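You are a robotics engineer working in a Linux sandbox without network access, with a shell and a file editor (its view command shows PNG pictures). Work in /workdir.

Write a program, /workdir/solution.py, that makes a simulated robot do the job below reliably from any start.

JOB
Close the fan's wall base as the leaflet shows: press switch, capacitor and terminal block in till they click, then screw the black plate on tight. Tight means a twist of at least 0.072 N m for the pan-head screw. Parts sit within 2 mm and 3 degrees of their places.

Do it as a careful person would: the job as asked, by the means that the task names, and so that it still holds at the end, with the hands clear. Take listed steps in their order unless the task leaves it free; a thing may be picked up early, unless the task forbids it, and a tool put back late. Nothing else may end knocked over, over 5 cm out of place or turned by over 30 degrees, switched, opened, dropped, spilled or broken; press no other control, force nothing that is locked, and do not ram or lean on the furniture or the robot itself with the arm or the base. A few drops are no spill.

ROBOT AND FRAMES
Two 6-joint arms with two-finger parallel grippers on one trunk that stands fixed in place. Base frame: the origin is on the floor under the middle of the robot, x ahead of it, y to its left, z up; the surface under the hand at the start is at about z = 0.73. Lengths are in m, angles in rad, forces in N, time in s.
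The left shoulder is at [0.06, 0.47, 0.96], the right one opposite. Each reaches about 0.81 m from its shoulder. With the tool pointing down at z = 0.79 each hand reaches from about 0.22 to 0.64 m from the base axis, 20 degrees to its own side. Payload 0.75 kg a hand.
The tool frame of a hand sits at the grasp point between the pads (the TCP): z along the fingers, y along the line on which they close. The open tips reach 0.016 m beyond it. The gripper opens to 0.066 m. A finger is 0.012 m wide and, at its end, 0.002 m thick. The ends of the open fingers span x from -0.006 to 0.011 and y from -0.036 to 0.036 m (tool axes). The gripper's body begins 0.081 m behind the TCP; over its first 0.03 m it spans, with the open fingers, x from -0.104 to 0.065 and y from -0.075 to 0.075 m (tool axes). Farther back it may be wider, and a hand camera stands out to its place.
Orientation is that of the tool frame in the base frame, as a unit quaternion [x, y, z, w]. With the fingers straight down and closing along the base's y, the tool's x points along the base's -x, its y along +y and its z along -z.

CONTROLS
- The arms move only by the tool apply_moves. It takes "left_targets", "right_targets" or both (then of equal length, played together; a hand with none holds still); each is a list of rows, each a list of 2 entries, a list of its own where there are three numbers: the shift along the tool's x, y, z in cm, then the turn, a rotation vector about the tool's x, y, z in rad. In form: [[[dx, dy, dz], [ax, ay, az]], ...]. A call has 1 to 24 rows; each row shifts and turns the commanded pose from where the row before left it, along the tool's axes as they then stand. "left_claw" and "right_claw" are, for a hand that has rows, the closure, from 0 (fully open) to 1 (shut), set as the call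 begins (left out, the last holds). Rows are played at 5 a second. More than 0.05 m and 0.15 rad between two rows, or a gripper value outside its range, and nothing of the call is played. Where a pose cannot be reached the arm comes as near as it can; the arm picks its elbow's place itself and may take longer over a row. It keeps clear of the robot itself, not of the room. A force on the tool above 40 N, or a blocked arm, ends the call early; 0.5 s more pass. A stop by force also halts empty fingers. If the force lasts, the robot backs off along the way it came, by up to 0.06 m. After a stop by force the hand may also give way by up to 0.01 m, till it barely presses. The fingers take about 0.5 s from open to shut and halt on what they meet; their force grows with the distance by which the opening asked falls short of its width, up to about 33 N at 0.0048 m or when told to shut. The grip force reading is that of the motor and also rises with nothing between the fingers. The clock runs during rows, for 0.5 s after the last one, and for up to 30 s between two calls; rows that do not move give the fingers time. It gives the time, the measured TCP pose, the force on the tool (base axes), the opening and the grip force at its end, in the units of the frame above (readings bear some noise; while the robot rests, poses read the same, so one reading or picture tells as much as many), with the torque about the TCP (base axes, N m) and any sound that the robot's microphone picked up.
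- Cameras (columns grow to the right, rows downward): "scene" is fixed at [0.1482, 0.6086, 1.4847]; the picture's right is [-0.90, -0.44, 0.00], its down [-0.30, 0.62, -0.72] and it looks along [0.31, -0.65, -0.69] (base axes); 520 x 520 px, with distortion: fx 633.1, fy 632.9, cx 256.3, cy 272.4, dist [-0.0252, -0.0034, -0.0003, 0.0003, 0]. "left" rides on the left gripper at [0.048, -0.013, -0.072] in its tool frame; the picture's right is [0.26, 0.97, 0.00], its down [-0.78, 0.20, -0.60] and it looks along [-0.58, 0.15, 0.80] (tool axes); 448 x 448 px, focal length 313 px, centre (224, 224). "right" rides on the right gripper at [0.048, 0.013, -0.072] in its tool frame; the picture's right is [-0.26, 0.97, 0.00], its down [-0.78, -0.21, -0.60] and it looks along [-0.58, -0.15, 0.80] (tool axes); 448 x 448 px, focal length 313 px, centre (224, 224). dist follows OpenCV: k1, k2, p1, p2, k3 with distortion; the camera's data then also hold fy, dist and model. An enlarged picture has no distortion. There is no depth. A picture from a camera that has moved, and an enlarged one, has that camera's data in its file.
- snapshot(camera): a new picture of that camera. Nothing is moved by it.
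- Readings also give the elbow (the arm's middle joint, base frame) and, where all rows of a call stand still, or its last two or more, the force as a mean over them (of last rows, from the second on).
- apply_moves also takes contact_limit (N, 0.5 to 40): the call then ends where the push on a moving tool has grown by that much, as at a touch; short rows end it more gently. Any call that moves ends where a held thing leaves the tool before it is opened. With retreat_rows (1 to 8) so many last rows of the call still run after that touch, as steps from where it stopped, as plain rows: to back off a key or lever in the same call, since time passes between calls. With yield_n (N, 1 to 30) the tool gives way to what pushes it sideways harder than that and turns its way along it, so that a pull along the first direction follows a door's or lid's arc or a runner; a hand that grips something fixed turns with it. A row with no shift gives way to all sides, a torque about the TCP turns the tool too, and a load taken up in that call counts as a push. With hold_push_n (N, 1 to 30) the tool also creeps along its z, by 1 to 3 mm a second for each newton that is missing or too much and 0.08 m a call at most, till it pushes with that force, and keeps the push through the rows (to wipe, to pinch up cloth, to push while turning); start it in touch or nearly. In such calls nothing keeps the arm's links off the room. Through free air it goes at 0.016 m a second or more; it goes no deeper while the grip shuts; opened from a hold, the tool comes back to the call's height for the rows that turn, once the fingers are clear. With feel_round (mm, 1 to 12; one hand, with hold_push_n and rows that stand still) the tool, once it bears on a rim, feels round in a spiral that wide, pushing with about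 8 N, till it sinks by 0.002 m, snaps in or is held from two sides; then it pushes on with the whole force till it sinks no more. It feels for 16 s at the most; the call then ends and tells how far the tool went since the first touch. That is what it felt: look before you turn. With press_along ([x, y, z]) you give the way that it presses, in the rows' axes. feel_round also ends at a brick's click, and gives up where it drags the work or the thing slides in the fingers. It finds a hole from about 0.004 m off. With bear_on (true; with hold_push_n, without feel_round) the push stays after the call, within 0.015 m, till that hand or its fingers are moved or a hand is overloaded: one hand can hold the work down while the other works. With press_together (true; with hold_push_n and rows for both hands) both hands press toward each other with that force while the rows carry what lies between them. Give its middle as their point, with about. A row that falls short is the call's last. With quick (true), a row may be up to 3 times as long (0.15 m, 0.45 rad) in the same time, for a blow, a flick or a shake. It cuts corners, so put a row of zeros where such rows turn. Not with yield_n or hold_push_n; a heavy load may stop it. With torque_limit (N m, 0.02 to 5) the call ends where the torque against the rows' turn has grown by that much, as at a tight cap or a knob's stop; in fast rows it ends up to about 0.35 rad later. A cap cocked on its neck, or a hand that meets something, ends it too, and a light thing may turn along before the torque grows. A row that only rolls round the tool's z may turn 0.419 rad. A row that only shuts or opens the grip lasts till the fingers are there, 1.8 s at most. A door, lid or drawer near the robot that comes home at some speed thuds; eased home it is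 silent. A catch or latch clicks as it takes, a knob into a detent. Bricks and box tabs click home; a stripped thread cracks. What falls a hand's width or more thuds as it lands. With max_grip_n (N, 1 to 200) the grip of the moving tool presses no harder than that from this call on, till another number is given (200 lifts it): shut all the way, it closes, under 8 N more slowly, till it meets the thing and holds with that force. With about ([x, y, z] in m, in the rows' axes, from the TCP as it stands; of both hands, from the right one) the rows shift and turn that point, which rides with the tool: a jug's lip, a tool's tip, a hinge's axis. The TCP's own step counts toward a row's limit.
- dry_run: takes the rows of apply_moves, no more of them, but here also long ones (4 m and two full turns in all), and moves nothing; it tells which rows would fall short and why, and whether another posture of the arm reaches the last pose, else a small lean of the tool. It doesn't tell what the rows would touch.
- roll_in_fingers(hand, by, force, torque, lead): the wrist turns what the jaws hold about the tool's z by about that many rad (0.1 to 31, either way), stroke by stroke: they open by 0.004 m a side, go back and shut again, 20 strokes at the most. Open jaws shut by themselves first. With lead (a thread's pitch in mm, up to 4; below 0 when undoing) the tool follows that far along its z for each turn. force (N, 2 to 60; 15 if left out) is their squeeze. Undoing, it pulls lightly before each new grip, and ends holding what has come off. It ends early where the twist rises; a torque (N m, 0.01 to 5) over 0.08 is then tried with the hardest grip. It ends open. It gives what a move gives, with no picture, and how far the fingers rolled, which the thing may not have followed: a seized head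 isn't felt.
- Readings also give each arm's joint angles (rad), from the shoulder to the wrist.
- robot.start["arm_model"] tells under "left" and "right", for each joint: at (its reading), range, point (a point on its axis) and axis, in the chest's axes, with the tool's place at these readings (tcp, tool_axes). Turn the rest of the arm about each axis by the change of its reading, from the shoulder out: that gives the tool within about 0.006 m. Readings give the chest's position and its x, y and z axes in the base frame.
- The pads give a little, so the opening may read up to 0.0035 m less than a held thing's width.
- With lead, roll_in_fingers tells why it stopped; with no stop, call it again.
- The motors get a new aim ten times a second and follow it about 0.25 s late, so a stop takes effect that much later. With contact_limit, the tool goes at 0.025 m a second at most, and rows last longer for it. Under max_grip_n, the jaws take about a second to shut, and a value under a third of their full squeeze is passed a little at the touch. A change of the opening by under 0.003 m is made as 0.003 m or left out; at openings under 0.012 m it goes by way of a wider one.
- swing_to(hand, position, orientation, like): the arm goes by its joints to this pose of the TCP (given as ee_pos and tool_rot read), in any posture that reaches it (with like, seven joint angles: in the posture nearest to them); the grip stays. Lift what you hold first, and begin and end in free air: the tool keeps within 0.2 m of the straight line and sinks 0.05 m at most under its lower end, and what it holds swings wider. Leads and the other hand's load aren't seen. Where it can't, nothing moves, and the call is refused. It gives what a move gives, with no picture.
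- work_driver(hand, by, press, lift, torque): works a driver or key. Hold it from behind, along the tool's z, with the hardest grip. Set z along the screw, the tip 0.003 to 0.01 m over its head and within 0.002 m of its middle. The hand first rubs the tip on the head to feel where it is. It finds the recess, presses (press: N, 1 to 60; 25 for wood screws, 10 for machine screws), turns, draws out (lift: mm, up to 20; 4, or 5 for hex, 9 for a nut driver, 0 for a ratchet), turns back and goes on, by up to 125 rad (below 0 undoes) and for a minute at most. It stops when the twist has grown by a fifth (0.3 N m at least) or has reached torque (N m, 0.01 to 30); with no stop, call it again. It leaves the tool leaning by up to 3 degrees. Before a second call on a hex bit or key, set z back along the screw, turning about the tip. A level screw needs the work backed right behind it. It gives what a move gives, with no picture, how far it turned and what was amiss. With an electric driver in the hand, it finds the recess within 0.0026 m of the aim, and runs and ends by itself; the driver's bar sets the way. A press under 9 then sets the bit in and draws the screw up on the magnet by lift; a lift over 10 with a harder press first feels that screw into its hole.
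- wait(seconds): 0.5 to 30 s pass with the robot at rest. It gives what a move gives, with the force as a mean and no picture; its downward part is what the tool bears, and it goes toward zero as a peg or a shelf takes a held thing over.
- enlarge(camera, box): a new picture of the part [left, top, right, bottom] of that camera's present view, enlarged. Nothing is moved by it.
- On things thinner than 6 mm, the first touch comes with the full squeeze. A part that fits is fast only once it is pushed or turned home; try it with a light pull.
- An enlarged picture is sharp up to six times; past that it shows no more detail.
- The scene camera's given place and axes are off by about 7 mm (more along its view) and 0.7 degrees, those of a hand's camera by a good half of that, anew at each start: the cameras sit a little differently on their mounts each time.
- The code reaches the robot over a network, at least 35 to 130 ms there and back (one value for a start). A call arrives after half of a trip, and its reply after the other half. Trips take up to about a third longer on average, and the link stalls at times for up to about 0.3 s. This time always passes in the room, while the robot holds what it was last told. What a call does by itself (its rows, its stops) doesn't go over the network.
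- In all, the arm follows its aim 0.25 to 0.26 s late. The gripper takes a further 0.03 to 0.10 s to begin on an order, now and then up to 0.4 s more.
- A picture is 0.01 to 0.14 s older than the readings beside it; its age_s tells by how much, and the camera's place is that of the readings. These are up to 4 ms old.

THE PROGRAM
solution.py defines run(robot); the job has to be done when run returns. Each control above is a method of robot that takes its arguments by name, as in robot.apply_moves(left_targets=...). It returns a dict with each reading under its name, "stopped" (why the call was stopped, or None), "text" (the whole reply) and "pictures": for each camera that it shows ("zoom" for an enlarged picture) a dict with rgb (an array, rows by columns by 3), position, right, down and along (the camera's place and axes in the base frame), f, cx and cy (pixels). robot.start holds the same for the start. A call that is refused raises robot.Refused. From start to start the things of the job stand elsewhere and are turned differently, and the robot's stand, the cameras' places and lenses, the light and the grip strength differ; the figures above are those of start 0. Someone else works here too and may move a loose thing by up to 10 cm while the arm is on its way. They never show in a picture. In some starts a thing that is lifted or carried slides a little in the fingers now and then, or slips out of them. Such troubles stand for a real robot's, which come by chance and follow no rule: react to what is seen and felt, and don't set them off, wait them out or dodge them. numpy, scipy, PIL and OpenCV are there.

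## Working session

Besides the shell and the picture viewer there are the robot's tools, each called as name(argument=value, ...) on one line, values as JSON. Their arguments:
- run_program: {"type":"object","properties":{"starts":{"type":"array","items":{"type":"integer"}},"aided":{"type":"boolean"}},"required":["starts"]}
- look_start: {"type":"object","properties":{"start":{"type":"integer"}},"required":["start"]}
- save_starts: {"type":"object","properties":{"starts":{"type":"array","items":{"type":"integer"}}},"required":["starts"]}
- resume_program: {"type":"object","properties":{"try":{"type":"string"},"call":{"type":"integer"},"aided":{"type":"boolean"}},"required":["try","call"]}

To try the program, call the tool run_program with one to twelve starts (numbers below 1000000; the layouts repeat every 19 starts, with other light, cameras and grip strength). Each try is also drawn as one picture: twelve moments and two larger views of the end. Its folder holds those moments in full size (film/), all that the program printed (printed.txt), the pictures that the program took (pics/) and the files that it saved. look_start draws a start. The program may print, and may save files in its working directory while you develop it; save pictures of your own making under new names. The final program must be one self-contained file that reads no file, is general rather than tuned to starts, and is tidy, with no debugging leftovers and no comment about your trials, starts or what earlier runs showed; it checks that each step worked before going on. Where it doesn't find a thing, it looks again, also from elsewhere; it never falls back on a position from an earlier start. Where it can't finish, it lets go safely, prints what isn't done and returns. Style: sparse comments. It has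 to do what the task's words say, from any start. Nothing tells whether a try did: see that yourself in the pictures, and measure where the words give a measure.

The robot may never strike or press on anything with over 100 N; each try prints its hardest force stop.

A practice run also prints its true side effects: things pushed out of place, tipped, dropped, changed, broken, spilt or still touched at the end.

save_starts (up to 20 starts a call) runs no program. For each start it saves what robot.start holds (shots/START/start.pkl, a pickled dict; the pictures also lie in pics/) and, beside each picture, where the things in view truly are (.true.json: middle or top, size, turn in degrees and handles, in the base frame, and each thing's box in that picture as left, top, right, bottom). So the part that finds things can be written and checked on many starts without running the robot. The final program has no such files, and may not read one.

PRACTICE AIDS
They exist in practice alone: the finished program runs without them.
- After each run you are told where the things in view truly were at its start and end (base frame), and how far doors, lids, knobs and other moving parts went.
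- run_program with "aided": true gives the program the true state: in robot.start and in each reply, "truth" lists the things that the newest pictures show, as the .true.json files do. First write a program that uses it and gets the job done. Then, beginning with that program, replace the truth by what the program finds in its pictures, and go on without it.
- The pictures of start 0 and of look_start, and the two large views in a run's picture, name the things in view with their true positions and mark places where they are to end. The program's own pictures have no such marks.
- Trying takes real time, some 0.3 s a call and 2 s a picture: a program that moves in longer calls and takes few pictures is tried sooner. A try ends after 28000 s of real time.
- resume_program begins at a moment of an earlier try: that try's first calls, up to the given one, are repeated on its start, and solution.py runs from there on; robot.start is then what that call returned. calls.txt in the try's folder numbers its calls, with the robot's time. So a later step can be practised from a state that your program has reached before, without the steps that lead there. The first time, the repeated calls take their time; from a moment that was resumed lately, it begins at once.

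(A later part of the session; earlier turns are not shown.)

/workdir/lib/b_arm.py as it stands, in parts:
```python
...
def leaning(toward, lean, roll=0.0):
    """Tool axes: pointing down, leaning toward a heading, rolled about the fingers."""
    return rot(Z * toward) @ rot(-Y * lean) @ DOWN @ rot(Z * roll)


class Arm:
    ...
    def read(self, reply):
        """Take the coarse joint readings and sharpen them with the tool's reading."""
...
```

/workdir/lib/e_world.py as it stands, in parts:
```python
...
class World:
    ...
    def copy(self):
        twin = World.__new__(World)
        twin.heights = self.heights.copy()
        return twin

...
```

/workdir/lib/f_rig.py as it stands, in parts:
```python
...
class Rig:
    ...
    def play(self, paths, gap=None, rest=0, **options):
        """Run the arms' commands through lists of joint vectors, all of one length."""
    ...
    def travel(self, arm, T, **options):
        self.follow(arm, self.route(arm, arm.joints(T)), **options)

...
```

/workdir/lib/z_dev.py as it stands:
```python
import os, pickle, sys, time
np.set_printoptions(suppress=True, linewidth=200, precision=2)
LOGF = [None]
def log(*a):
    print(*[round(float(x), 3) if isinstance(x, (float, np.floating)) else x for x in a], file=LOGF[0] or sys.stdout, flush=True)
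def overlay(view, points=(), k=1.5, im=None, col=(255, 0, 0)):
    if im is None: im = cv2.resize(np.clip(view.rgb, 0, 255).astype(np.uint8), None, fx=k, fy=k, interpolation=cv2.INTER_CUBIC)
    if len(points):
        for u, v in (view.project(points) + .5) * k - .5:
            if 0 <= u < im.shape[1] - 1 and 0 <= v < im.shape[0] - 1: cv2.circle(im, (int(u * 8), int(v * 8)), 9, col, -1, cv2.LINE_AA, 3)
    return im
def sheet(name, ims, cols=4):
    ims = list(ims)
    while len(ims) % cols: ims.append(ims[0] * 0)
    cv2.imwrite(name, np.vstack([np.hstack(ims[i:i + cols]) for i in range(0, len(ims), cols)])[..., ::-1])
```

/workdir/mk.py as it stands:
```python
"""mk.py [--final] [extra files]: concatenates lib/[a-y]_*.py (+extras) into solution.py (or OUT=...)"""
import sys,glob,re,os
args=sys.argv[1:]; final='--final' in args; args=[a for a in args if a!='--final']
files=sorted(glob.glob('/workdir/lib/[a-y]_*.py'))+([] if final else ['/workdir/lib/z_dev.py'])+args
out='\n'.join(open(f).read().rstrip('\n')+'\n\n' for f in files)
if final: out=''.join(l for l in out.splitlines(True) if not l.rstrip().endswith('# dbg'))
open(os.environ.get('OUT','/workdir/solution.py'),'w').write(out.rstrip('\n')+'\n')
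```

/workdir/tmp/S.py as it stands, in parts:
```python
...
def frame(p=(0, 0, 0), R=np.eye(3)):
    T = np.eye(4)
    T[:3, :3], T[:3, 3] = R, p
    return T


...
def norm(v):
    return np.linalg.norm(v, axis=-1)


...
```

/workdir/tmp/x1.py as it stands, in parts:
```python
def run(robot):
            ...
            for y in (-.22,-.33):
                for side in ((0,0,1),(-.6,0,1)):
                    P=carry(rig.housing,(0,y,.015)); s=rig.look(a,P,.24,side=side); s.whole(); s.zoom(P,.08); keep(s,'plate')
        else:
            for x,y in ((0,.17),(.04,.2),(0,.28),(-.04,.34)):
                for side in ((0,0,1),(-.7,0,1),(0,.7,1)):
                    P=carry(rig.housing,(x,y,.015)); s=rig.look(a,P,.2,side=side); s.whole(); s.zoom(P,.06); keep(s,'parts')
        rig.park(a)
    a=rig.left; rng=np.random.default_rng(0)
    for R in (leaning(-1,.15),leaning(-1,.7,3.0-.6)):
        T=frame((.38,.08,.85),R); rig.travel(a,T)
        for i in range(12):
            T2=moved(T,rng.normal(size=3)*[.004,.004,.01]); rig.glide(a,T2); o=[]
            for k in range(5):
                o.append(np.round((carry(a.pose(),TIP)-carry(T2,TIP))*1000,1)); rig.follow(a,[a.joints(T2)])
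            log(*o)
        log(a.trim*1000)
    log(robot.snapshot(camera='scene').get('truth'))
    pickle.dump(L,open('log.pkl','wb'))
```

run_program(starts=[1,2,12], aided=true)

```text
start 1: the program crashed; ended at 226 s after 167 calls; force stops 0; side effects: none; picture: runs/009_start1/film.png
truly, at the start (base frame, m): black hanger plate middle [0.4, -0.345, 0.748], turned 130.0 degrees; rotary switch block middle [0.531, 0.114, 0.756], turned 178.0 degrees; plug-in capacitor middle [0.477, 0.317, 0.746], turned 98.0 degrees; terminal block middle [0.358, 0.087, 0.744], turned -63.0 degrees; pan-head screw middle [0.564, 0.213, 0.738], turned 8.0 degrees; pan-head screw middle [0.561, 0.185, 0.733], turned 155.0 degrees; pan-head screw middle [0.485, 0.145, 0.742], turned 144.0 degrees; pan-head screw middle [0.494, 0.258, 0.742], turned 90.0 degrees; green screwdriver middle [0.401, 0.247, 0.754], turned -90.0 degrees; open base housing middle [0.463, -0.054, 0.769], turned -90.0 degrees; cradle board middle [0.463, -0.058, 0.749], turned -90.0 degrees; blue shorts middle [0.702, 0.333, 0.763], its own corners (two of the hem, then the upper outer ends) [[0.754, 0.324, 0.731], [0.749, 0.441, 0.731], [0.641, 0.456, 0.733], [0.614, 0.306, 0.733]], the middle of its top edge [0.685, 0.411, 0.731], 18% lying open
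truly, at the end (base frame, m): black hanger plate middle [0.4, -0.345, 0.748], turned 130.0 degrees; rotary switch block middle [0.531, 0.114, 0.756], turned 178.0 degrees; plug-in capacitor middle [0.477, 0.317, 0.746], turned 98.0 degrees; terminal block middle [0.358, 0.087, 0.744], turned -63.0 degrees; pan-head screw middle [0.564, 0.213, 0.738], turned 8.0 degrees; pan-head screw middle [0.561, 0.185, 0.733], turned 155.0 degrees; pan-head screw middle [0.485, 0.145, 0.742], turned 144.0 degrees; pan-head screw middle [0.494, 0.258, 0.742], turned 90.0 degrees; open base housing middle [0.463, -0.054, 0.769], turned -90.0 degrees; cradle board middle [0.463, -0.058, 0.749], turned -90.0 degrees; green screwdriver middle [0.401, 0.247, 0.754], turned -90.0 degrees; wall base leaflet middle [0.709, -0.098, 0.863], turned -96.0 degrees; yellow t-shirt middle [0.679, -0.453, 0.765], its own corners (two of the hem, then the upper outer ends) [[0.76, -0.457, 0.732], [0.684, -0.476, 0.731], [0.663, -0.354, 0.731], [0.74, -0.526, 0.733]], the middle of its top edge [0.588, -0.4, 0.732], 17% lying open; blue shorts middle [0.702, 0.333, 0.763], its own corners (two of the hem, then the upper outer ends) [[0.754, 0.324, 0.731], [0.749, 0.441, 0.731], [0.641, 0.456, 0.733], [0.614, 0.306, 0.733]], the middle of its top edge [0.685, 0.411, 0.731], 18% lying open
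Traceback (most recent call last):
  File "solution.py", line 876, in run
    T=frame((.38,.08,.85),R); rig.travel(a,T)
                              ~~~~~~~~~~^^^^^
  File "solution.py", line 802, in travel
    self.follow(arm, self.route(arm, arm.joints(T)), **options)
                                     ~~~~~~~~~~^^^
  File "solution.py", line 202, in joints
    raise Trouble(f"a place is beyond the {self.side} arm's reach")
<run_path>.Trouble: a place is beyond the left arm's reach

start 2: the program crashed; ended at 229 s after 168 calls; force stops 0; side effects: none; picture: runs/009_start2/film.png
truly, at the start (base frame, m): black hanger plate middle [0.424, -0.445, 0.748], turned -4.0 degrees; rotary switch block middle [0.61, 0.014, 0.756], turned 20.0 degrees; plug-in capacitor middle [0.571, 0.077, 0.751], turned -90.0 degrees; terminal block middle [0.544, 0.158, 0.747], turned -69.0 degrees; pan-head screw middle [0.502, 0.162, 0.742], turned -54.0 degrees; pan-head screw middle [0.537, 0.051, 0.742], turned 66.0 degrees; pan-head screw middle [0.562, 0.036, 0.742], turned -102.0 degrees; pan-head screw middle [0.41, 0.102, 0.737], turned 179.0 degrees; open base housing middle [0.513, -0.204, 0.769], turned -90.0 degrees; cradle board middle [0.513, -0.208, 0.749], turned -90.0 degrees; green screwdriver middle [0.451, 0.097, 0.754], turned -90.0 degrees; wall base leaflet middle [0.753, -0.262, 0.863], turned -97.0 degrees
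truly, at the end (base frame, m): black hanger plate middle [0.424, -0.445, 0.748], turned -4.0 degrees; rotary switch block middle [0.61, 0.014, 0.756], turned 20.0 degrees; plug-in capacitor middle [0.571, 0.077, 0.751], turned -90.0 degrees; terminal block middle [0.544, 0.158, 0.747], turned -69.0 degrees; pan-head screw middle [0.502, 0.162, 0.742], turned -54.0 degrees; pan-head screw middle [0.537, 0.051, 0.742], turned 66.0 degrees; pan-head screw middle [0.562, 0.036, 0.742], turned -102.0 degrees; pan-head screw middle [0.41, 0.102, 0.737], turned 179.0 degrees; green screwdriver middle [0.451, 0.097, 0.754], turned -90.0 degrees; open base housing middle [0.513, -0.204, 0.769], turned -90.0 degrees; cradle board middle [0.513, -0.208, 0.749], turned -90.0 degrees; blue shorts middle [0.752, 0.183, 0.763], its own corners (two of the hem, then the upper outer ends) [[0.804, 0.174, 0.731], [0.799, 0.291, 0.731], [0.691, 0.305, 0.733], [0.664, 0.156, 0.733]], the middle of its top edge [0.736, 0.261, 0.731], 18% lying open
Traceback (most recent call last):
  File "solution.py", line 876, in run
    T=frame((.38,.08,.85),R); rig.travel(a,T)
                              ~~~~~~~~~~^^^^^
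  File "solution.py", line 802, in travel
    self.follow(arm, self.route(arm, arm.joints(T)), **options)
                                     ~~~~~~~~~~^^^
  File "solution.py", line 202, in joints
    raise Trouble(f"a place is beyond the {self.side} arm's reach")
<run_path>.Trouble: a place is beyond the left arm's reach

start 12: the program crashed; ended at 225 s after 172 calls; force stops 0; side effects: none; picture: runs/009_start12/film.png
truly, at the start (base frame, m): black hanger plate middle [0.563, -0.353, 0.748], turned -90.0 degrees; rotary switch block middle [0.599, 0.154, 0.761], turned 50.0 degrees; plug-in capacitor middle [0.651, 0.237, 0.746], turned 73.0 degrees; terminal block middle [0.553, 0.341, 0.747], turned 9.0 degrees; pan-head screw middle [0.478, 0.106, 0.742], turned -168.0 degrees; pan-head screw middle [0.661, 0.09, 0.738], turned 21.0 degrees; pan-head screw middle [0.63, 0.307, 0.742], turned -28.0 degrees; pan-head screw middle [0.53, 0.123, 0.742], turned -171.0 degrees; green screwdriver middle [0.501, 0.247, 0.754], turned -90.0 degrees; open base housing middle [0.563, -0.054, 0.769], turned -90.0 degrees; cradle board middle [0.563, -0.058, 0.749], turned -90.0 degrees
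truly, at the end (base frame, m): black hanger plate middle [0.563, -0.353, 0.748], turned -90.0 degrees; rotary switch block middle [0.599, 0.154, 0.761], turned 50.0 degrees; plug-in capacitor middle [0.651, 0.237, 0.746], turned 73.0 degrees; terminal block middle [0.553, 0.341, 0.747], turned 9.0 degrees; pan-head screw middle [0.478, 0.106, 0.742], turned -168.0 degrees; pan-head screw middle [0.661, 0.09, 0.738], turned 21.0 degrees; pan-head screw middle [0.63, 0.307, 0.742], turned -28.0 degrees; pan-head screw middle [0.53, 0.123, 0.742], turned -171.0 degrees; open base housing middle [0.563, -0.054, 0.769], turned -90.0 degrees; cradle board middle [0.563, -0.058, 0.749], turned -90.0 degrees; green screwdriver middle [0.501, 0.247, 0.754], turned -90.0 degrees; wall base leaflet middle [0.811, -0.08, 0.863], turned -94.0 degrees
Traceback (most recent call last):
  File "solution.py", line 876, in run
    T=frame((.38,.08,.85),R); rig.travel(a,T)
                              ~~~~~~~~~~^^^^^
  File "solution.py", line 802, in travel
    self.follow(arm, self.route(arm, arm.joints(T)), **options)
                                     ~~~~~~~~~~^^^
  File "solution.py", line 202, in joints
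    raise Trouble(f"a place is beyond the {self.side} arm's reach")
<run_path>.Trouble: a place is beyond the left arm's reach
```

```bash
cd /workdir; cat runs/009_start2/out.txt | cut -c1-220; grep register runs/009_start1/out.txt runs/009_start12/out.txt | cut -d: -f2 | cut -c1-60
```

```text
lens left [-3.16  0.91  6.63 -3.62 -5.54 -0.22] 1.0
lens right [ 1.63  0.78 -5.57 -9.71 -6.09 -2.36] 1.0
[0.54 0.55 0.97 0.44 1.33 1.79] [ 0.5  -0.11  1.03] sight [ 0.03 -0.11 -0.99]
register right 0 unsure 147.6 share 0.89 odd 1.4 jitter [-0.   -0.    0.01 -0.04 -0.   -0.02  0.   -0.    0.    0.06  0.49  0.  ]
[0.35 0.46 1.32 0.54 1.2  1.55] [ 0.52 -0.2   0.97] sight [ 0.03 -0.11 -0.99]
register right 0 unsure 5.3 share 0.78 odd 1.9 jitter [-0.08 -0.05  0.   -0.31 -0.42  0.04  0.    0.    0.    1.35  4.4   0.12]
[ 0.95  0.27  2.12 -1.57  0.85 -1.15] [ 0.43 -0.2   0.91] sight [ 0.4  -0.03 -0.91]
register right 0 unsure 5.2 share 0.70 odd 1.1 jitter [ 0.03  0.03 -0.14 -0.03 -0.11  0.12  0.01  0.   -0.01 -1.18 -0.19  0.04]
[ 0.44  0.47  1.38 -0.01  1.27 -1.34] [ 0.5  -0.27  0.92] sight [ 0.05  0.59 -0.81]
register right 0 unsure 1.5 share 0.70 odd 1.5 jitter [-0.24  0.04 -0.08  0.01 -0.26  0.47  0.01 -0.01 -0.    2.39  1.68  0.27]
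[ 0.34  0.47  1.49  0.47  1.25 -0.08] [ 0.47 -0.24  0.9 ] sight [ 0.48  0.33 -0.81]
register right 0 unsure 1.0 share 0.69 odd 0.7 jitter [-0.13  0.09  0.08 -0.04 -0.05 -0.34 -0.01 -0.01  0.    1.52  0.24 -0.11]
[0.33 0.63 1.25 0.59 1.26 1.24] [ 0.52 -0.2   0.9 ] sight [ 0.05 -0.1  -0.99]
register right 0 unsure 0.9 share 0.78 odd 1.0 jitter [ 0.04 -0.07 -0.17  0.09 -0.35 -0.09  0.    0.01 -0.01  2.34  2.92 -0.02]
[[ 0.52 -0.2  -0.  ]
 [ 0.52 -0.2  -0.  ]] [  3.52  -3.24   5.3  -27.12 -32.45 -43.93   0.     0.49   0.12   0.16  -0.53  -1.15   0.09   0.1    0.04  -1.78   0.49  -0.19   0.18] [[ 0.    0.    0.    0.    0.    0.  ]
 [ 0.57 -1.09  0.25  0.06 -2.58  0.82]
 [ 0.7   1.76  2.64 -0.63 -0.78  0.11]]
[0.93 0.91 0.57 0.16 0.8  2.71] [ 0.47 -0.13  1.  ] sight [ 0.1  -0.23 -0.97]
register left 0 unsure 38.9 share 0.81 odd 1.6 jitter [ 0.02  0.    0.01  0.08 -0.07 -0.04 -0.    0.   -0.   -1.73 -0.22 -0.05]
[1.02 0.95 0.71 0.09 0.7  2.04] [ 0.43 -0.15  0.92] sight [ 0.45 -0.06 -0.89]
register left 0 unsure 1.4 share 0.72 odd 4.0 jitter [ 0.32  0.2   0.02  0.33  0.54 -0.15  0.02  0.01 -0.    2.69  7.4  -0.15]
[ 1.09  0.94  0.95 -1.04  0.62 -1.34] [ 0.46 -0.11  0.89] sight [ 0.22 -0.6  -0.77]
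register left 0 unsure 4.0 share 0.68 odd 3.5 jitter [-0.33  0.18 -0.16  0.84 -0.14 -0.71  0.02  0.01  0.   -2.38  0.06 -0.65]
[ 1.07  0.94  0.94 -0.7   0.73 -0.48] [ 0.46 -0.09  0.86] sight [ 0.4  -0.82 -0.4 ]
register left 0 unsure 1.1 share 0.71 odd 2.2 jitter [-0.32 -0.17 -0.09 -0.07  0.28 -0.04  0.02  0.01  0.   -3.84  5.5  -0.38]
[0.89 1.07 0.65 0.51 0.84 0.6 ] [ 0.45 -0.13  0.86] sight [ 0.67 -0.42 -0.62]
register left 0 unsure 1.2 share 0.72 odd 0.9 jitter [ 0.1  -0.13 -0.18  0.09 -0.1  -0.05  0.01 -0.   -0.01 -0.73 -0.07 -0.08]
[0.87 1.1  0.72 0.82 0.49 1.74] [ 0.48 -0.14  0.86] sight [ 0.2  -0.34 -0.92]
register left 0 unsure 1.0 share 0.68 odd 1.2 jitter [-0.22  0.06 -0.23  0.1  -0.49 -0.09  0.   -0.02  0.    0.07  0.56 -0.09]
[[ 0.52 -0.19 -0.  ]
 [ 0.52 -0.19 -0.  ]] [  9.67   4.02  -1.04 -19.45 -41.39  54.17   0.    -0.05  -0.02   1.05  -0.09  -2.69  -0.19   0.08   0.    -1.86  -2.69  -0.76   1.64] [[ 0.    0.    0.    0.    0.    0.  ]
 [-1.19  2.69 -6.86 -4.8   5.06  3.78]
 [ 0.78  2.   -0.58  3.03  2.86 -0.38]]
[-0.7 -1.5 -0.6] [-0.4 -0.1  1.5] [-0.7  0.8 -1.3] [ 0.   0.7 -0.9] [ 0.4 -0.1 -0.7]
[ 1.2  1.1 -0.8] [ 0.3  0.6 -0.8] [-0.9 -0.9  0.4] [ 0.4 -0.2  0.4] [ 0.8 -0.4  0.2]
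[ 1.6  0.5 -0.4] [-0.9  1.3 -1.4] [-0.3 -1.   0.1] [-0. -1. -0.] [-0.8  0.   0. ]
[-0.5 -1.2 -0.1] [-0.7  0.6 -0.2] [ 1.4 -0.9  1.5] [ 1.5 -1.   1.2] [-0.1  0.6 -0.1]
[ 0.2 -0.1 -0.1] [-0.7 -0.2 -0.9] [ 0.6 -0.2  0.4] [ 1.9 -0.2  0.9] [ 0.9 -1.4  0.7]
[ 0.9  1.3 -1.2] [1.8 0.7 2.1] [-0.7  1.1 -0.5] [-1.   1.2 -1.2] [-0.7  0.8 -0.7]
[ 0.1 -1.6  0.3] [ 0.3 -0.9  0.2] [ 1.1  1.1 -1.2] [ 1.3 -0.  -0.7] [-1.4 -1.7  0.7]
[ 1.3  0.2 -0.1] [ 1.1 -0.6  0.6] [ 0.4 -0.8  0.7] [ 0.3 -0.4  0.3] [-0.3  1.6  0.2]
[-0.9 -0.9  2.3] [-0.1  0.8 -1.7] [-1.2  0.1 -2.3] [-0.3  0.7 -0.9] [-0.  -0.5  2.9]
[ 0.9 -1.3  0.6] [-0.2 -0.9 -0.2] [ 0.4  0.7 -0.2] [ 0.4  0.7 -0.1] [-0.9 -0.2 -0.1]
[0.2 0.  0.5] [-0.9 -0.  -1.3] [-0.8  0.2 -0.9] [-0.9  0.8 -0.7] [ 0.5 -0.6  2. ]
[-1.8  1.9 -3.2] [-0.9  0.1  0.1] [-0.5  0.7  0.5] [ 1.  -0.5  0.9] [ 0.5 -0.6  0.6]
[[ 0.    0.    0.    0.    0.    0.  ]
 [ 0.39  0.68 -9.22 -1.78  6.09 -1.41]
 [-0.83  4.31 -4.35  1.86  5.35 -2.75]]
register right 0 unsure 147.6 share 0.69 odd 1.2 jitter [-0.
register right 0 unsure 3.3 share 0.73 odd 2.0 jitter [ 0.09
register right 0 unsure 5.6 share 0.65 odd 2.6 jitter [ 0.08
register right 0 unsure 1.4 share 0.68 odd 1.9 jitter [-0.13
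register right 0 unsure 1.0 share 0.67 odd 1.5 jitter [-0.06
register right 0 unsure 0.9 share 0.77 odd 1.0 jitter [ 0.06
register left 0 unsure 40.1 share 0.75 odd 1.4 jitter [ 0.01
register left 0 unsure 1.5 share 0.74 odd 1.3 jitter [ 0.07 
register left 0 unsure 3.4 share 0.64 odd 2.1 jitter [-0.02 
register left 0 unsure 1.4 share 0.70 odd 2.8 jitter [-0.08 
register left 0 unsure 1.1 share 0.71 odd 1.1 jitter [ 0.01 
register left 0 unsure 0.9 share 0.74 odd 1.2 jitter [ 0.08 
register right 0 unsure 147.6 share 0.72 odd 2.6 jitter [ 0.
register right 0 unsure 6.5 share 0.75 odd 6.3 jitter [-0.17
register right 0 unsure 4.8 share 0.68 odd 4.3 jitter [ 0.06
register right 0 unsure 1.4 share 0.65 odd 3.6 jitter [-0.39
register right 0 unsure 1.1 share 0.69 odd 2.0 jitter [-0.08
register right 0 unsure 1.0 share 0.75 odd 2.5 jitter [-0.57
register left 0 unsure 37.7 share 0.65 odd 4.3 jitter [-0.02
register left 0 unsure 1.5 share 0.08 odd 0.8 jitter [ 0.03 
register left 0 unsure 5.9 share 0.30 odd 6.6 jitter [-0.2  
register left 0 unsure 3.1 share 0.10 odd 1.7 jitter [-0.03 
register left 0 unsure 1.9 share 0.11 odd 2.6 jitter [ 0.11 
register left 0 unsure 2.6 share 0.13 odd 1.7 jitter [-0.02 
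```

```bash
cd /workdir; python - <<'E'
p='tmp/x1.py'; t=open(p).read()
i=t.index("    a=rig.left; rng")
t=t[:i]+'''    pickle.dump(L,open('log.pkl','wb'))
    a=rig.left; T=frame((.38,.08,.87),leaning(-1,.15)); rig.travel(a,T); S=[]
    for j in (0,1,2,3,4,5):
        e=np.eye(6)[j]; rig.play({a:[a.command+e*.03]})
        for i in range(16):
            r=rig.play({a:[a.command+e*.0004]}); S.append((j,a.command.copy(),a.q.copy(),r['left_joint angles'],r['left_ee_pos'],r['left_tool_rot']))
    pickle.dump(S,open('ramp.pkl','wb'))
'''
open(p,'w').write(t)
E
python mk.py tmp/x1.py
```

```text
(no output)
```

run_program(starts=[12], aided=true)

```text
start 12: the program ran to its end; ended at 244 s after 200 calls; force stops 0; side effects: none; picture: runs/010_start12/film.png
truly, at the start (base frame, m): black hanger plate middle [0.563, -0.353, 0.748], turned -90.0 degrees; rotary switch block middle [0.599, 0.154, 0.761], turned 50.0 degrees; plug-in capacitor middle [0.651, 0.237, 0.746], turned 73.0 degrees; terminal block middle [0.553, 0.341, 0.747], turned 9.0 degrees; pan-head screw middle [0.478, 0.106, 0.742], turned -168.0 degrees; pan-head screw middle [0.661, 0.09, 0.738], turned 21.0 degrees; pan-head screw middle [0.63, 0.307, 0.742], turned -28.0 degrees; pan-head screw middle [0.53, 0.123, 0.742], turned -171.0 degrees; green screwdriver middle [0.501, 0.247, 0.754], turned -90.0 degrees; open base housing middle [0.563, -0.054, 0.769], turned -90.0 degrees; cradle board middle [0.563, -0.058, 0.749], turned -90.0 degrees
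truly, at the end (base frame, m): black hanger plate middle [0.563, -0.353, 0.748], turned -90.0 degrees; rotary switch block middle [0.599, 0.154, 0.761], turned 50.0 degrees; plug-in capacitor middle [0.651, 0.237, 0.746], turned 73.0 degrees; terminal block middle [0.553, 0.341, 0.747], turned 9.0 degrees; pan-head screw middle [0.478, 0.106, 0.742], turned -168.0 degrees; pan-head screw middle [0.661, 0.09, 0.738], turned 21.0 degrees; pan-head screw middle [0.63, 0.307, 0.742], turned -28.0 degrees; pan-head screw middle [0.53, 0.123, 0.742], turned -171.0 degrees; green screwdriver middle [0.501, 0.247, 0.754], turned -90.0 degrees; open base housing middle [0.563, -0.054, 0.769], turned -90.0 degrees; cradle board middle [0.563, -0.058, 0.749], turned -90.0 degrees
```

```bash
cd /workdir; python - <<'E'
import pickle,numpy as np
np.set_printoptions(suppress=True,linewidth=200,precision=1)
S=pickle.load(open('runs/010_start12/ramp.pkl','rb'))
for j in range(6):
    s=[x for x in S if x[0]==j]; q=np.array([x[2] for x in s]); raw=np.array([np.delete(x[3],2) for x in s]); p=np.array([x[4] for x in s])
    print('joint',j,'fused',(q[:,j]-q[0,j])*1000); print('   raw',np.round((raw[:,j]-raw[0,j])*1000).astype(int)); print('   others sd',(q.std(0))*1000,'range',np.ptp(raw,axis=0)*1000,'path',np.linalg.norm(p-p[0],axis=1)*1000)
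E
```

```text
joint 0 fused [0.  0.3 0.6 1.8 1.9 2.2 2.2 2.6 2.7 2.7 2.9 3.1 3.2 3.2 3.4 3.6]
   raw [0 2 2 2 2 3 3 3 3 3 3 3 3 3 3 3]
   others sd [1.1 0.5 0.8 0.2 2.8 0.1] range [3. 2. 3. 0. 9. 0.] path [0.  0.1 0.3 0.9 1.  1.2 1.3 1.5 1.6 1.6 1.7 1.8 1.9 1.9 3.  3. ]
joint 1 fused [0.  0.  2.3 2.6 2.7 2.7 2.9 3.1 8.1 8.9 9.  9.2 9.3 9.2 9.4 8.9]
   raw [0 0 1 1 1 1 3 3 7 7 7 8 8 8 8 8]
   others sd [0.7 3.6 1.  1.1 3.1 2. ] range [ 2.  8.  4.  2. 11.  4.] path [0.  0.5 1.3 1.6 1.7 1.8 2.2 2.4 5.9 6.  6.  6.  6.  6.1 6.1 5.7]
joint 2 fused [0.  0.2 1.2 1.2 1.  1.9 1.9 2.2 3.  4.  3.5 3.7 3.9 3.9 4.2 4.4]
   raw [0 0 2 2 2 2 2 2 2 4 4 4 4 4 4 4]
   others sd [0.3 0.5 1.4 2.6 1.8 0.8] range [0. 2. 4. 6. 4. 2.] path [0.  0.3 0.4 0.5 0.6 1.2 1.5 1.7 1.6 1.8 1.6 1.7 1.9 2.  2.2 2.3]
joint 3 fused [0.  0.4 0.4 0.5 0.5 0.5 0.6 0.6 0.6 0.6 0.6 0.7 0.7 8.1 9.7 9.6]
   raw [0 0 0 0 0 0 0 0 0 0 0 0 0 7 9 9]
   others sd [0.4 0.5 0.1 3.4 1.2 0.1] range [0. 1. 0. 9. 5. 0.] path [0.  0.1 0.1 0.2 0.3 0.4 0.5 0.5 0.6 0.7 0.7 0.7 0.8 2.1 2.3 2.3]
joint 4 fused [ 0.   0.  -0.1  0.  -0.4 -0.2 -0.3 -0.3 -0.3 -0.3 -0.3 -0.3 -0.7 -0.6 -4.  -3.8]
   raw [ 0  0  0  0  0  0  0  0  0  0  0  0  0  0 -4 -4]
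   others sd [0.3 0.3 1.  0.6 1.2 0.1] range [0. 0. 3. 2. 4. 0.] path [0.  0.  0.1 0.1 0.3 0.5 0.5 0.5 0.5 0.7 0.7 0.8 0.9 0.9 1.3 1.4]
joint 5 fused [ 0.   0.   0.  -0.  -0.1 -0.1 -0.1 -0.1 -0.1 -0.1 -0.1 -0.3 -0.3 -0.3 -0.1 -0.1]
   raw [0 0 0 0 0 0 0 0 0 0 0 0 0 0 0 0]
   others sd [0.3 0.3 0.5 0.7 0.7 0.1] range [0. 2. 2. 2. 1. 0.] path [0.  0.  0.  0.4 0.3 0.3 0.3 0.3 0.3 0.3 0.2 0.3 0.3 0.6 0.6 0.7]
```

```bash
cd /workdir; ls; wc -l lib/*.py
```

```text
build.py
lib
mk.py
mont.py
pics
runs
shots
solution.py
src
start0
tmp
  116 lib/a_geom.py
  126 lib/b_arm.py
  219 lib/c_vision.py
   37 lib/d_things.py
   78 lib/e_world.py
  247 lib/f_rig.py
   15 lib/z_dev.py
  838 total
```

```bash
cd /workdir; cat lib/a_geom.py lib/b_arm.py
```

```text
"""Closes the fan's wall base: three parts pressed in, the plate laid on and screwed tight."""
import itertools

import cv2
import numpy as np
from scipy.spatial.transform import Rotation

MM = 1e-3
DEG = np.pi / 180
X, Y, Z = np.eye(3)
TABLE = 0.73


class Trouble(Exception):
    """A step that did not work."""


# Geometry

def rot(v):
    return cv2.Rodrigues(np.asarray(v, float))[0]


def frame(p=(0, 0, 0), R=np.eye(3)):
    T = np.eye(4)
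    T[:3, :3], T[:3, 3] = R, p
    return T


def flat_frame(x, y, yaw=0.0, z=TABLE):
    return frame((x, y, z), rot(Z * yaw))


def from_twist(x):
    return frame(x[:3], rot(x[3:]))


def twist(T):
    return np.r_[T[:3, 3], Rotation.from_matrix(T[:3, :3]).as_rotvec()]


def inv(T):
    return np.linalg.inv(T)


def carry(T, points):
    return np.asarray(points) @ np.swapaxes(T[..., :3, :3], -1, -2) + (T[:3, 3] if T.ndim == 2 else T[:, None, :3, 3])


def moved(T, by):
    T = T.copy()
    T[..., :3, 3] += by
    return T


def blend(A, B, share):
    return A @ from_twist(twist(inv(A) @ B) * share)


def yaw_of(T):
    return np.arctan2(T[1, 0], T[0, 0])


def norm(v):
    return np.linalg.norm(v, axis=-1)


def unit(v):
    return v / (norm(v)[..., None] + 1e-12)


def angle(a, b):
    return np.arccos(np.clip((unit(a) * unit(b)).sum(-1), -1, 1))


def wrap(a):
    return (a + np.pi) % (2 * np.pi) - np.pi


def heading(a):
    return np.array([np.cos(a), np.sin(a), 0.0])


def box(xs, ys, zs):
    """Corners of a box given in mm."""
    return np.array(list(itertools.product(xs, ys, zs))) * MM


def drum(radius, zs, x=0, y=0, n=24):
    """Corners of an upright cylinder given in mm."""
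    a = np.arange(n) * 2 * np.pi / n
    return np.vstack([np.c_[x + radius * np.cos(a), y + radius * np.sin(a), np.full(n, z)] for z in zs]) * MM


def line(a, b, n):
    """Points and tangents along a straight edge given in mm."""
    a, b = np.array(a) * MM, np.array(b) * MM
    return np.c_[a + (b - a) * ((np.arange(n) + 0.5) / n)[:, None], np.tile(unit(b - a), (n, 1))]


def arc(centre, radius, n, start=0.0, end=2 * np.pi):
    a = start + (end - start) * (np.arange(n) + 0.5) / n
    return np.c_[(centre + radius * np.c_[np.cos(a), np.sin(a), 0 * a]) * MM, -np.sin(a), np.cos(a), 0 * a]


def outline(corners, n):
    return np.vstack([line(a, b, n) for a, b in zip(corners, np.roll(corners, -1, 0))])


def oblong(x, y, z, half_x, half_y, n):
    return outline([(x + a * half_x, y + b * half_y, z) for a, b in ((1, -1), (1, 1), (-1, 1), (-1, -1))], n)


def reverse(edges):
    return edges * [1, 1, 1, -1, -1, -1]

# The arms

LOW = np.array([-3.054, -1.815, 0.42, -3.054, 0.25, -3.054])
HIGH = np.array([3.054, 1.2217, 3.1067, 3.054, 2.199, 3.054])
STIFFNESS = np.array([200, 360, 330, 105, 100, 25.0])
SAG = np.array([0, 2.8, 3.0, 9.5, 9.8, 18]) * 1e-3
STICTION = np.array([4.5, 8, 10.5, 3, 3.5, 4]) * 1e-3
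UPPER_ARM, FOREARM, HAND = np.array([0.05955, 0, 0.3]), 0.3, 0.1997
MOUNTS = {"left": (0.0483, -0.0128, -0.0729, -0.5440, -0.4187, 1.2639),
          "right": (0.0483, 0.0128, -0.0726, -0.4487, -0.5825, 1.7595)}
WIDEST = 0.066
LIMB_POINTS = 9
TIP = np.array([4.1, 0, 15.4]) * MM
DOWN = np.diag([-1.0, 1, -1])


def leaning(toward, lean, roll=0.0):
    """Tool axes: pointing down, leaning toward a heading, rolled about the fingers."""
    return rot(Z * toward) @ rot(-Y * lean) @ DOWN @ rot(Z * roll)


class Arm:
    """Kinematics and servo model of one arm. Its joint vectors are the motors' readings."""

    def __init__(self, side, start):
        self.side = side
        self.sign = -1.0 if side == "left" else 1.0
        self.shoulder = np.array(start["chest position"]) + (0.06, -0.47 * self.sign, 0)
        self.mount = from_twist(np.array(MOUNTS[side]))
        self.errors = np.zeros(19)
        self.white = np.ones(3, np.float32)
        self.trim = np.zeros((3, 6))
        self.held = None
        self.read(start)
        self.command = self.q.copy()

    def chain(self, q):
        """Joint axes, points on them and the tool's pose."""
        R, p = np.eye(3), self.shoulder
        axes, points = [], []
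        links = (0 * Z, UPPER_ARM, FOREARM * Z, 0 * Z, 0 * Z, HAND * Z)
        for a, axis, link in zip(q, (self.sign * Z, Y, Y, self.sign * Z, Y, self.sign * Z), links):
            axes.append(R @ axis)
            points.append(p)
            R = R @ rot(axis * a)
            p = p + R @ link
        return np.array(axes), np.array(points), frame(p, R)

    def jacobian(self, q, point=(0, 0, 0)):
        axes, points, T = self.chain(q)
        return np.c_[np.cross(axes, carry(T, point) - points), axes].T

    def weight(self, q):
        """Gravity's torque on each joint."""
        axes, p, T = self.chain(q)
        mass = np.array([0, 0.79, 0.32, 0.41, 0.115, 0.6])
        centres = np.array([p[0], p[1] + 0.68 * (p[2] - p[1]), p[2] + 0.35 * (p[3] - p[2]), p[2] + 0.84 * (p[3] - p[2]),
                            p[3] + 0.047 * T[:3, 2], carry(T, (-0.022, 0, -0.09))])
        moment = np.cumsum((mass[:, None] * centres)[::-1], 0)[::-1] - np.cumsum(mass[::-1])[::-1, None] * p
        return -9.81 * (moment[:, 1] * axes[:, 0] - moment[:, 0] * axes[:, 1])

    def solve(self, T):
        """True joint angles for one or many poses, NaN beyond reach."""
        R = T[..., :3, :3]
        w = T[..., :3, 3] - HAND * R[..., 2] - self.shoulder - self.errors[18] * Z
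        a, b, crank = norm(UPPER_ARM), FOREARM, np.arctan2(UPPER_ARM[0], UPPER_ARM[2])
        cosine = ((w ** 2).sum(-1) - a * a - b * b) / (2 * a * b)
        bend = np.arccos(np.where(abs(cosine) <= 1, cosine, np.nan))
        pan = np.arctan2(w[..., 1], w[..., 0])
        rise = np.arctan2(norm(w[..., :2]), w[..., 2]) - np.arctan2(b * np.sin(bend), a + b * np.cos(bend))
        pitch = rise + bend
        along = np.stack([np.cos(pan) * np.sin(pitch), np.sin(pan) * np.sin(pitch), np.cos(pitch)], -1)
        across = np.stack([-np.sin(pan), np.cos(pan), 0 * pan], -1)
        M = np.stack([np.cross(across, along), across, along], -2) @ R
        return np.stack([self.sign * pan, rise - crank, bend + crank, self.sign * np.arctan2(M[..., 1, 2], M[..., 0, 2]),
                         np.arccos(np.clip(M[..., 2, 2], -1, 1)), self.sign * np.arctan2(M[..., 2, 1], -M[..., 2, 0])], -1)

    def slack(self, T):
        """How far the poses lie from the nearest joint limit; negative beyond reach."""
        q = self.solve(T) - self.errors[:6]
        return np.nan_to_num(np.minimum(q - LOW, HIGH - q).min(-1), nan=-1.0)

    def joints(self, T):
        if self.slack(T) < 0:
            raise Trouble(f"a place is beyond the {self.side} arm's reach")
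        q = self.solve(T)
        return q - self.errors[:6] - self.errors[6:12] * self.weight(q - self.errors[:6])

    def pose(self, q=None, errors=None):
        """Where the tool truly is at these readings."""
        q = self.q if q is None else q
        e = self.errors if errors is None else errors
        return moved(self.chain(q + e[:6] + e[6:12] * self.weight(q))[2], e[18] * Z)

    def limbs(self, q):
        """Points along the middle of the forearm and the wrist."""
        _, p, T = self.chain(q + self.errors[:6])
        return np.vstack([np.linspace(p[2], p[3], LIMB_POINTS - 2), p[3] + np.outer([0.04, 0.08], T[:3, 2])])

    def lens(self, errors=None):
        return self.mount @ from_twist((self.errors if errors is None else errors)[12:18])

    def read(self, reply):
        """Take the coarse joint readings and sharpen them with the tool's reading."""
        q = np.delete(reply[self.side + "_joint angles"], 2)
        T = self.chain(q)[2]
        turn = (Rotation.from_quat(reply[self.side + "_tool_rot"]) * Rotation.from_matrix(T[:3, :3].T)).as_rotvec()
        weights = np.repeat([8, 0.5], 3)
        miss = np.r_[reply[self.side + "_ee_pos"] - T[:3, 3], turn] * weights
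        J = self.jacobian(q) * weights[:, None]
        self.q = q + np.linalg.solve(J.T @ J + np.eye(6), J.T @ miss)
        self.gap = reply[self.side + "_finger_gap"]
        self.squeeze = reply[self.side + "_gripper_force"]

    def aim(self, q, way):
        """The command under which the joints come to rest at q, each arriving the given way."""
        g = self.weight(q)
        friction = STICTION + np.array([0, 0.9e-3, 0, 0, 0, 0]) * abs(g)
        return q - SAG * g + way * friction + self.trim[way.astype(int), np.arange(6)]

    def learn(self, q, way):
        """Trim the servo model by what the last free move fell short."""
        miss = np.clip(q - self.q, -0.006, 0.006)
        self.trim[way.astype(int), np.arange(6)] += 0.7 * miss * (way != 0)
        self.trim = np.clip(self.trim, -0.012, 0.012)
```

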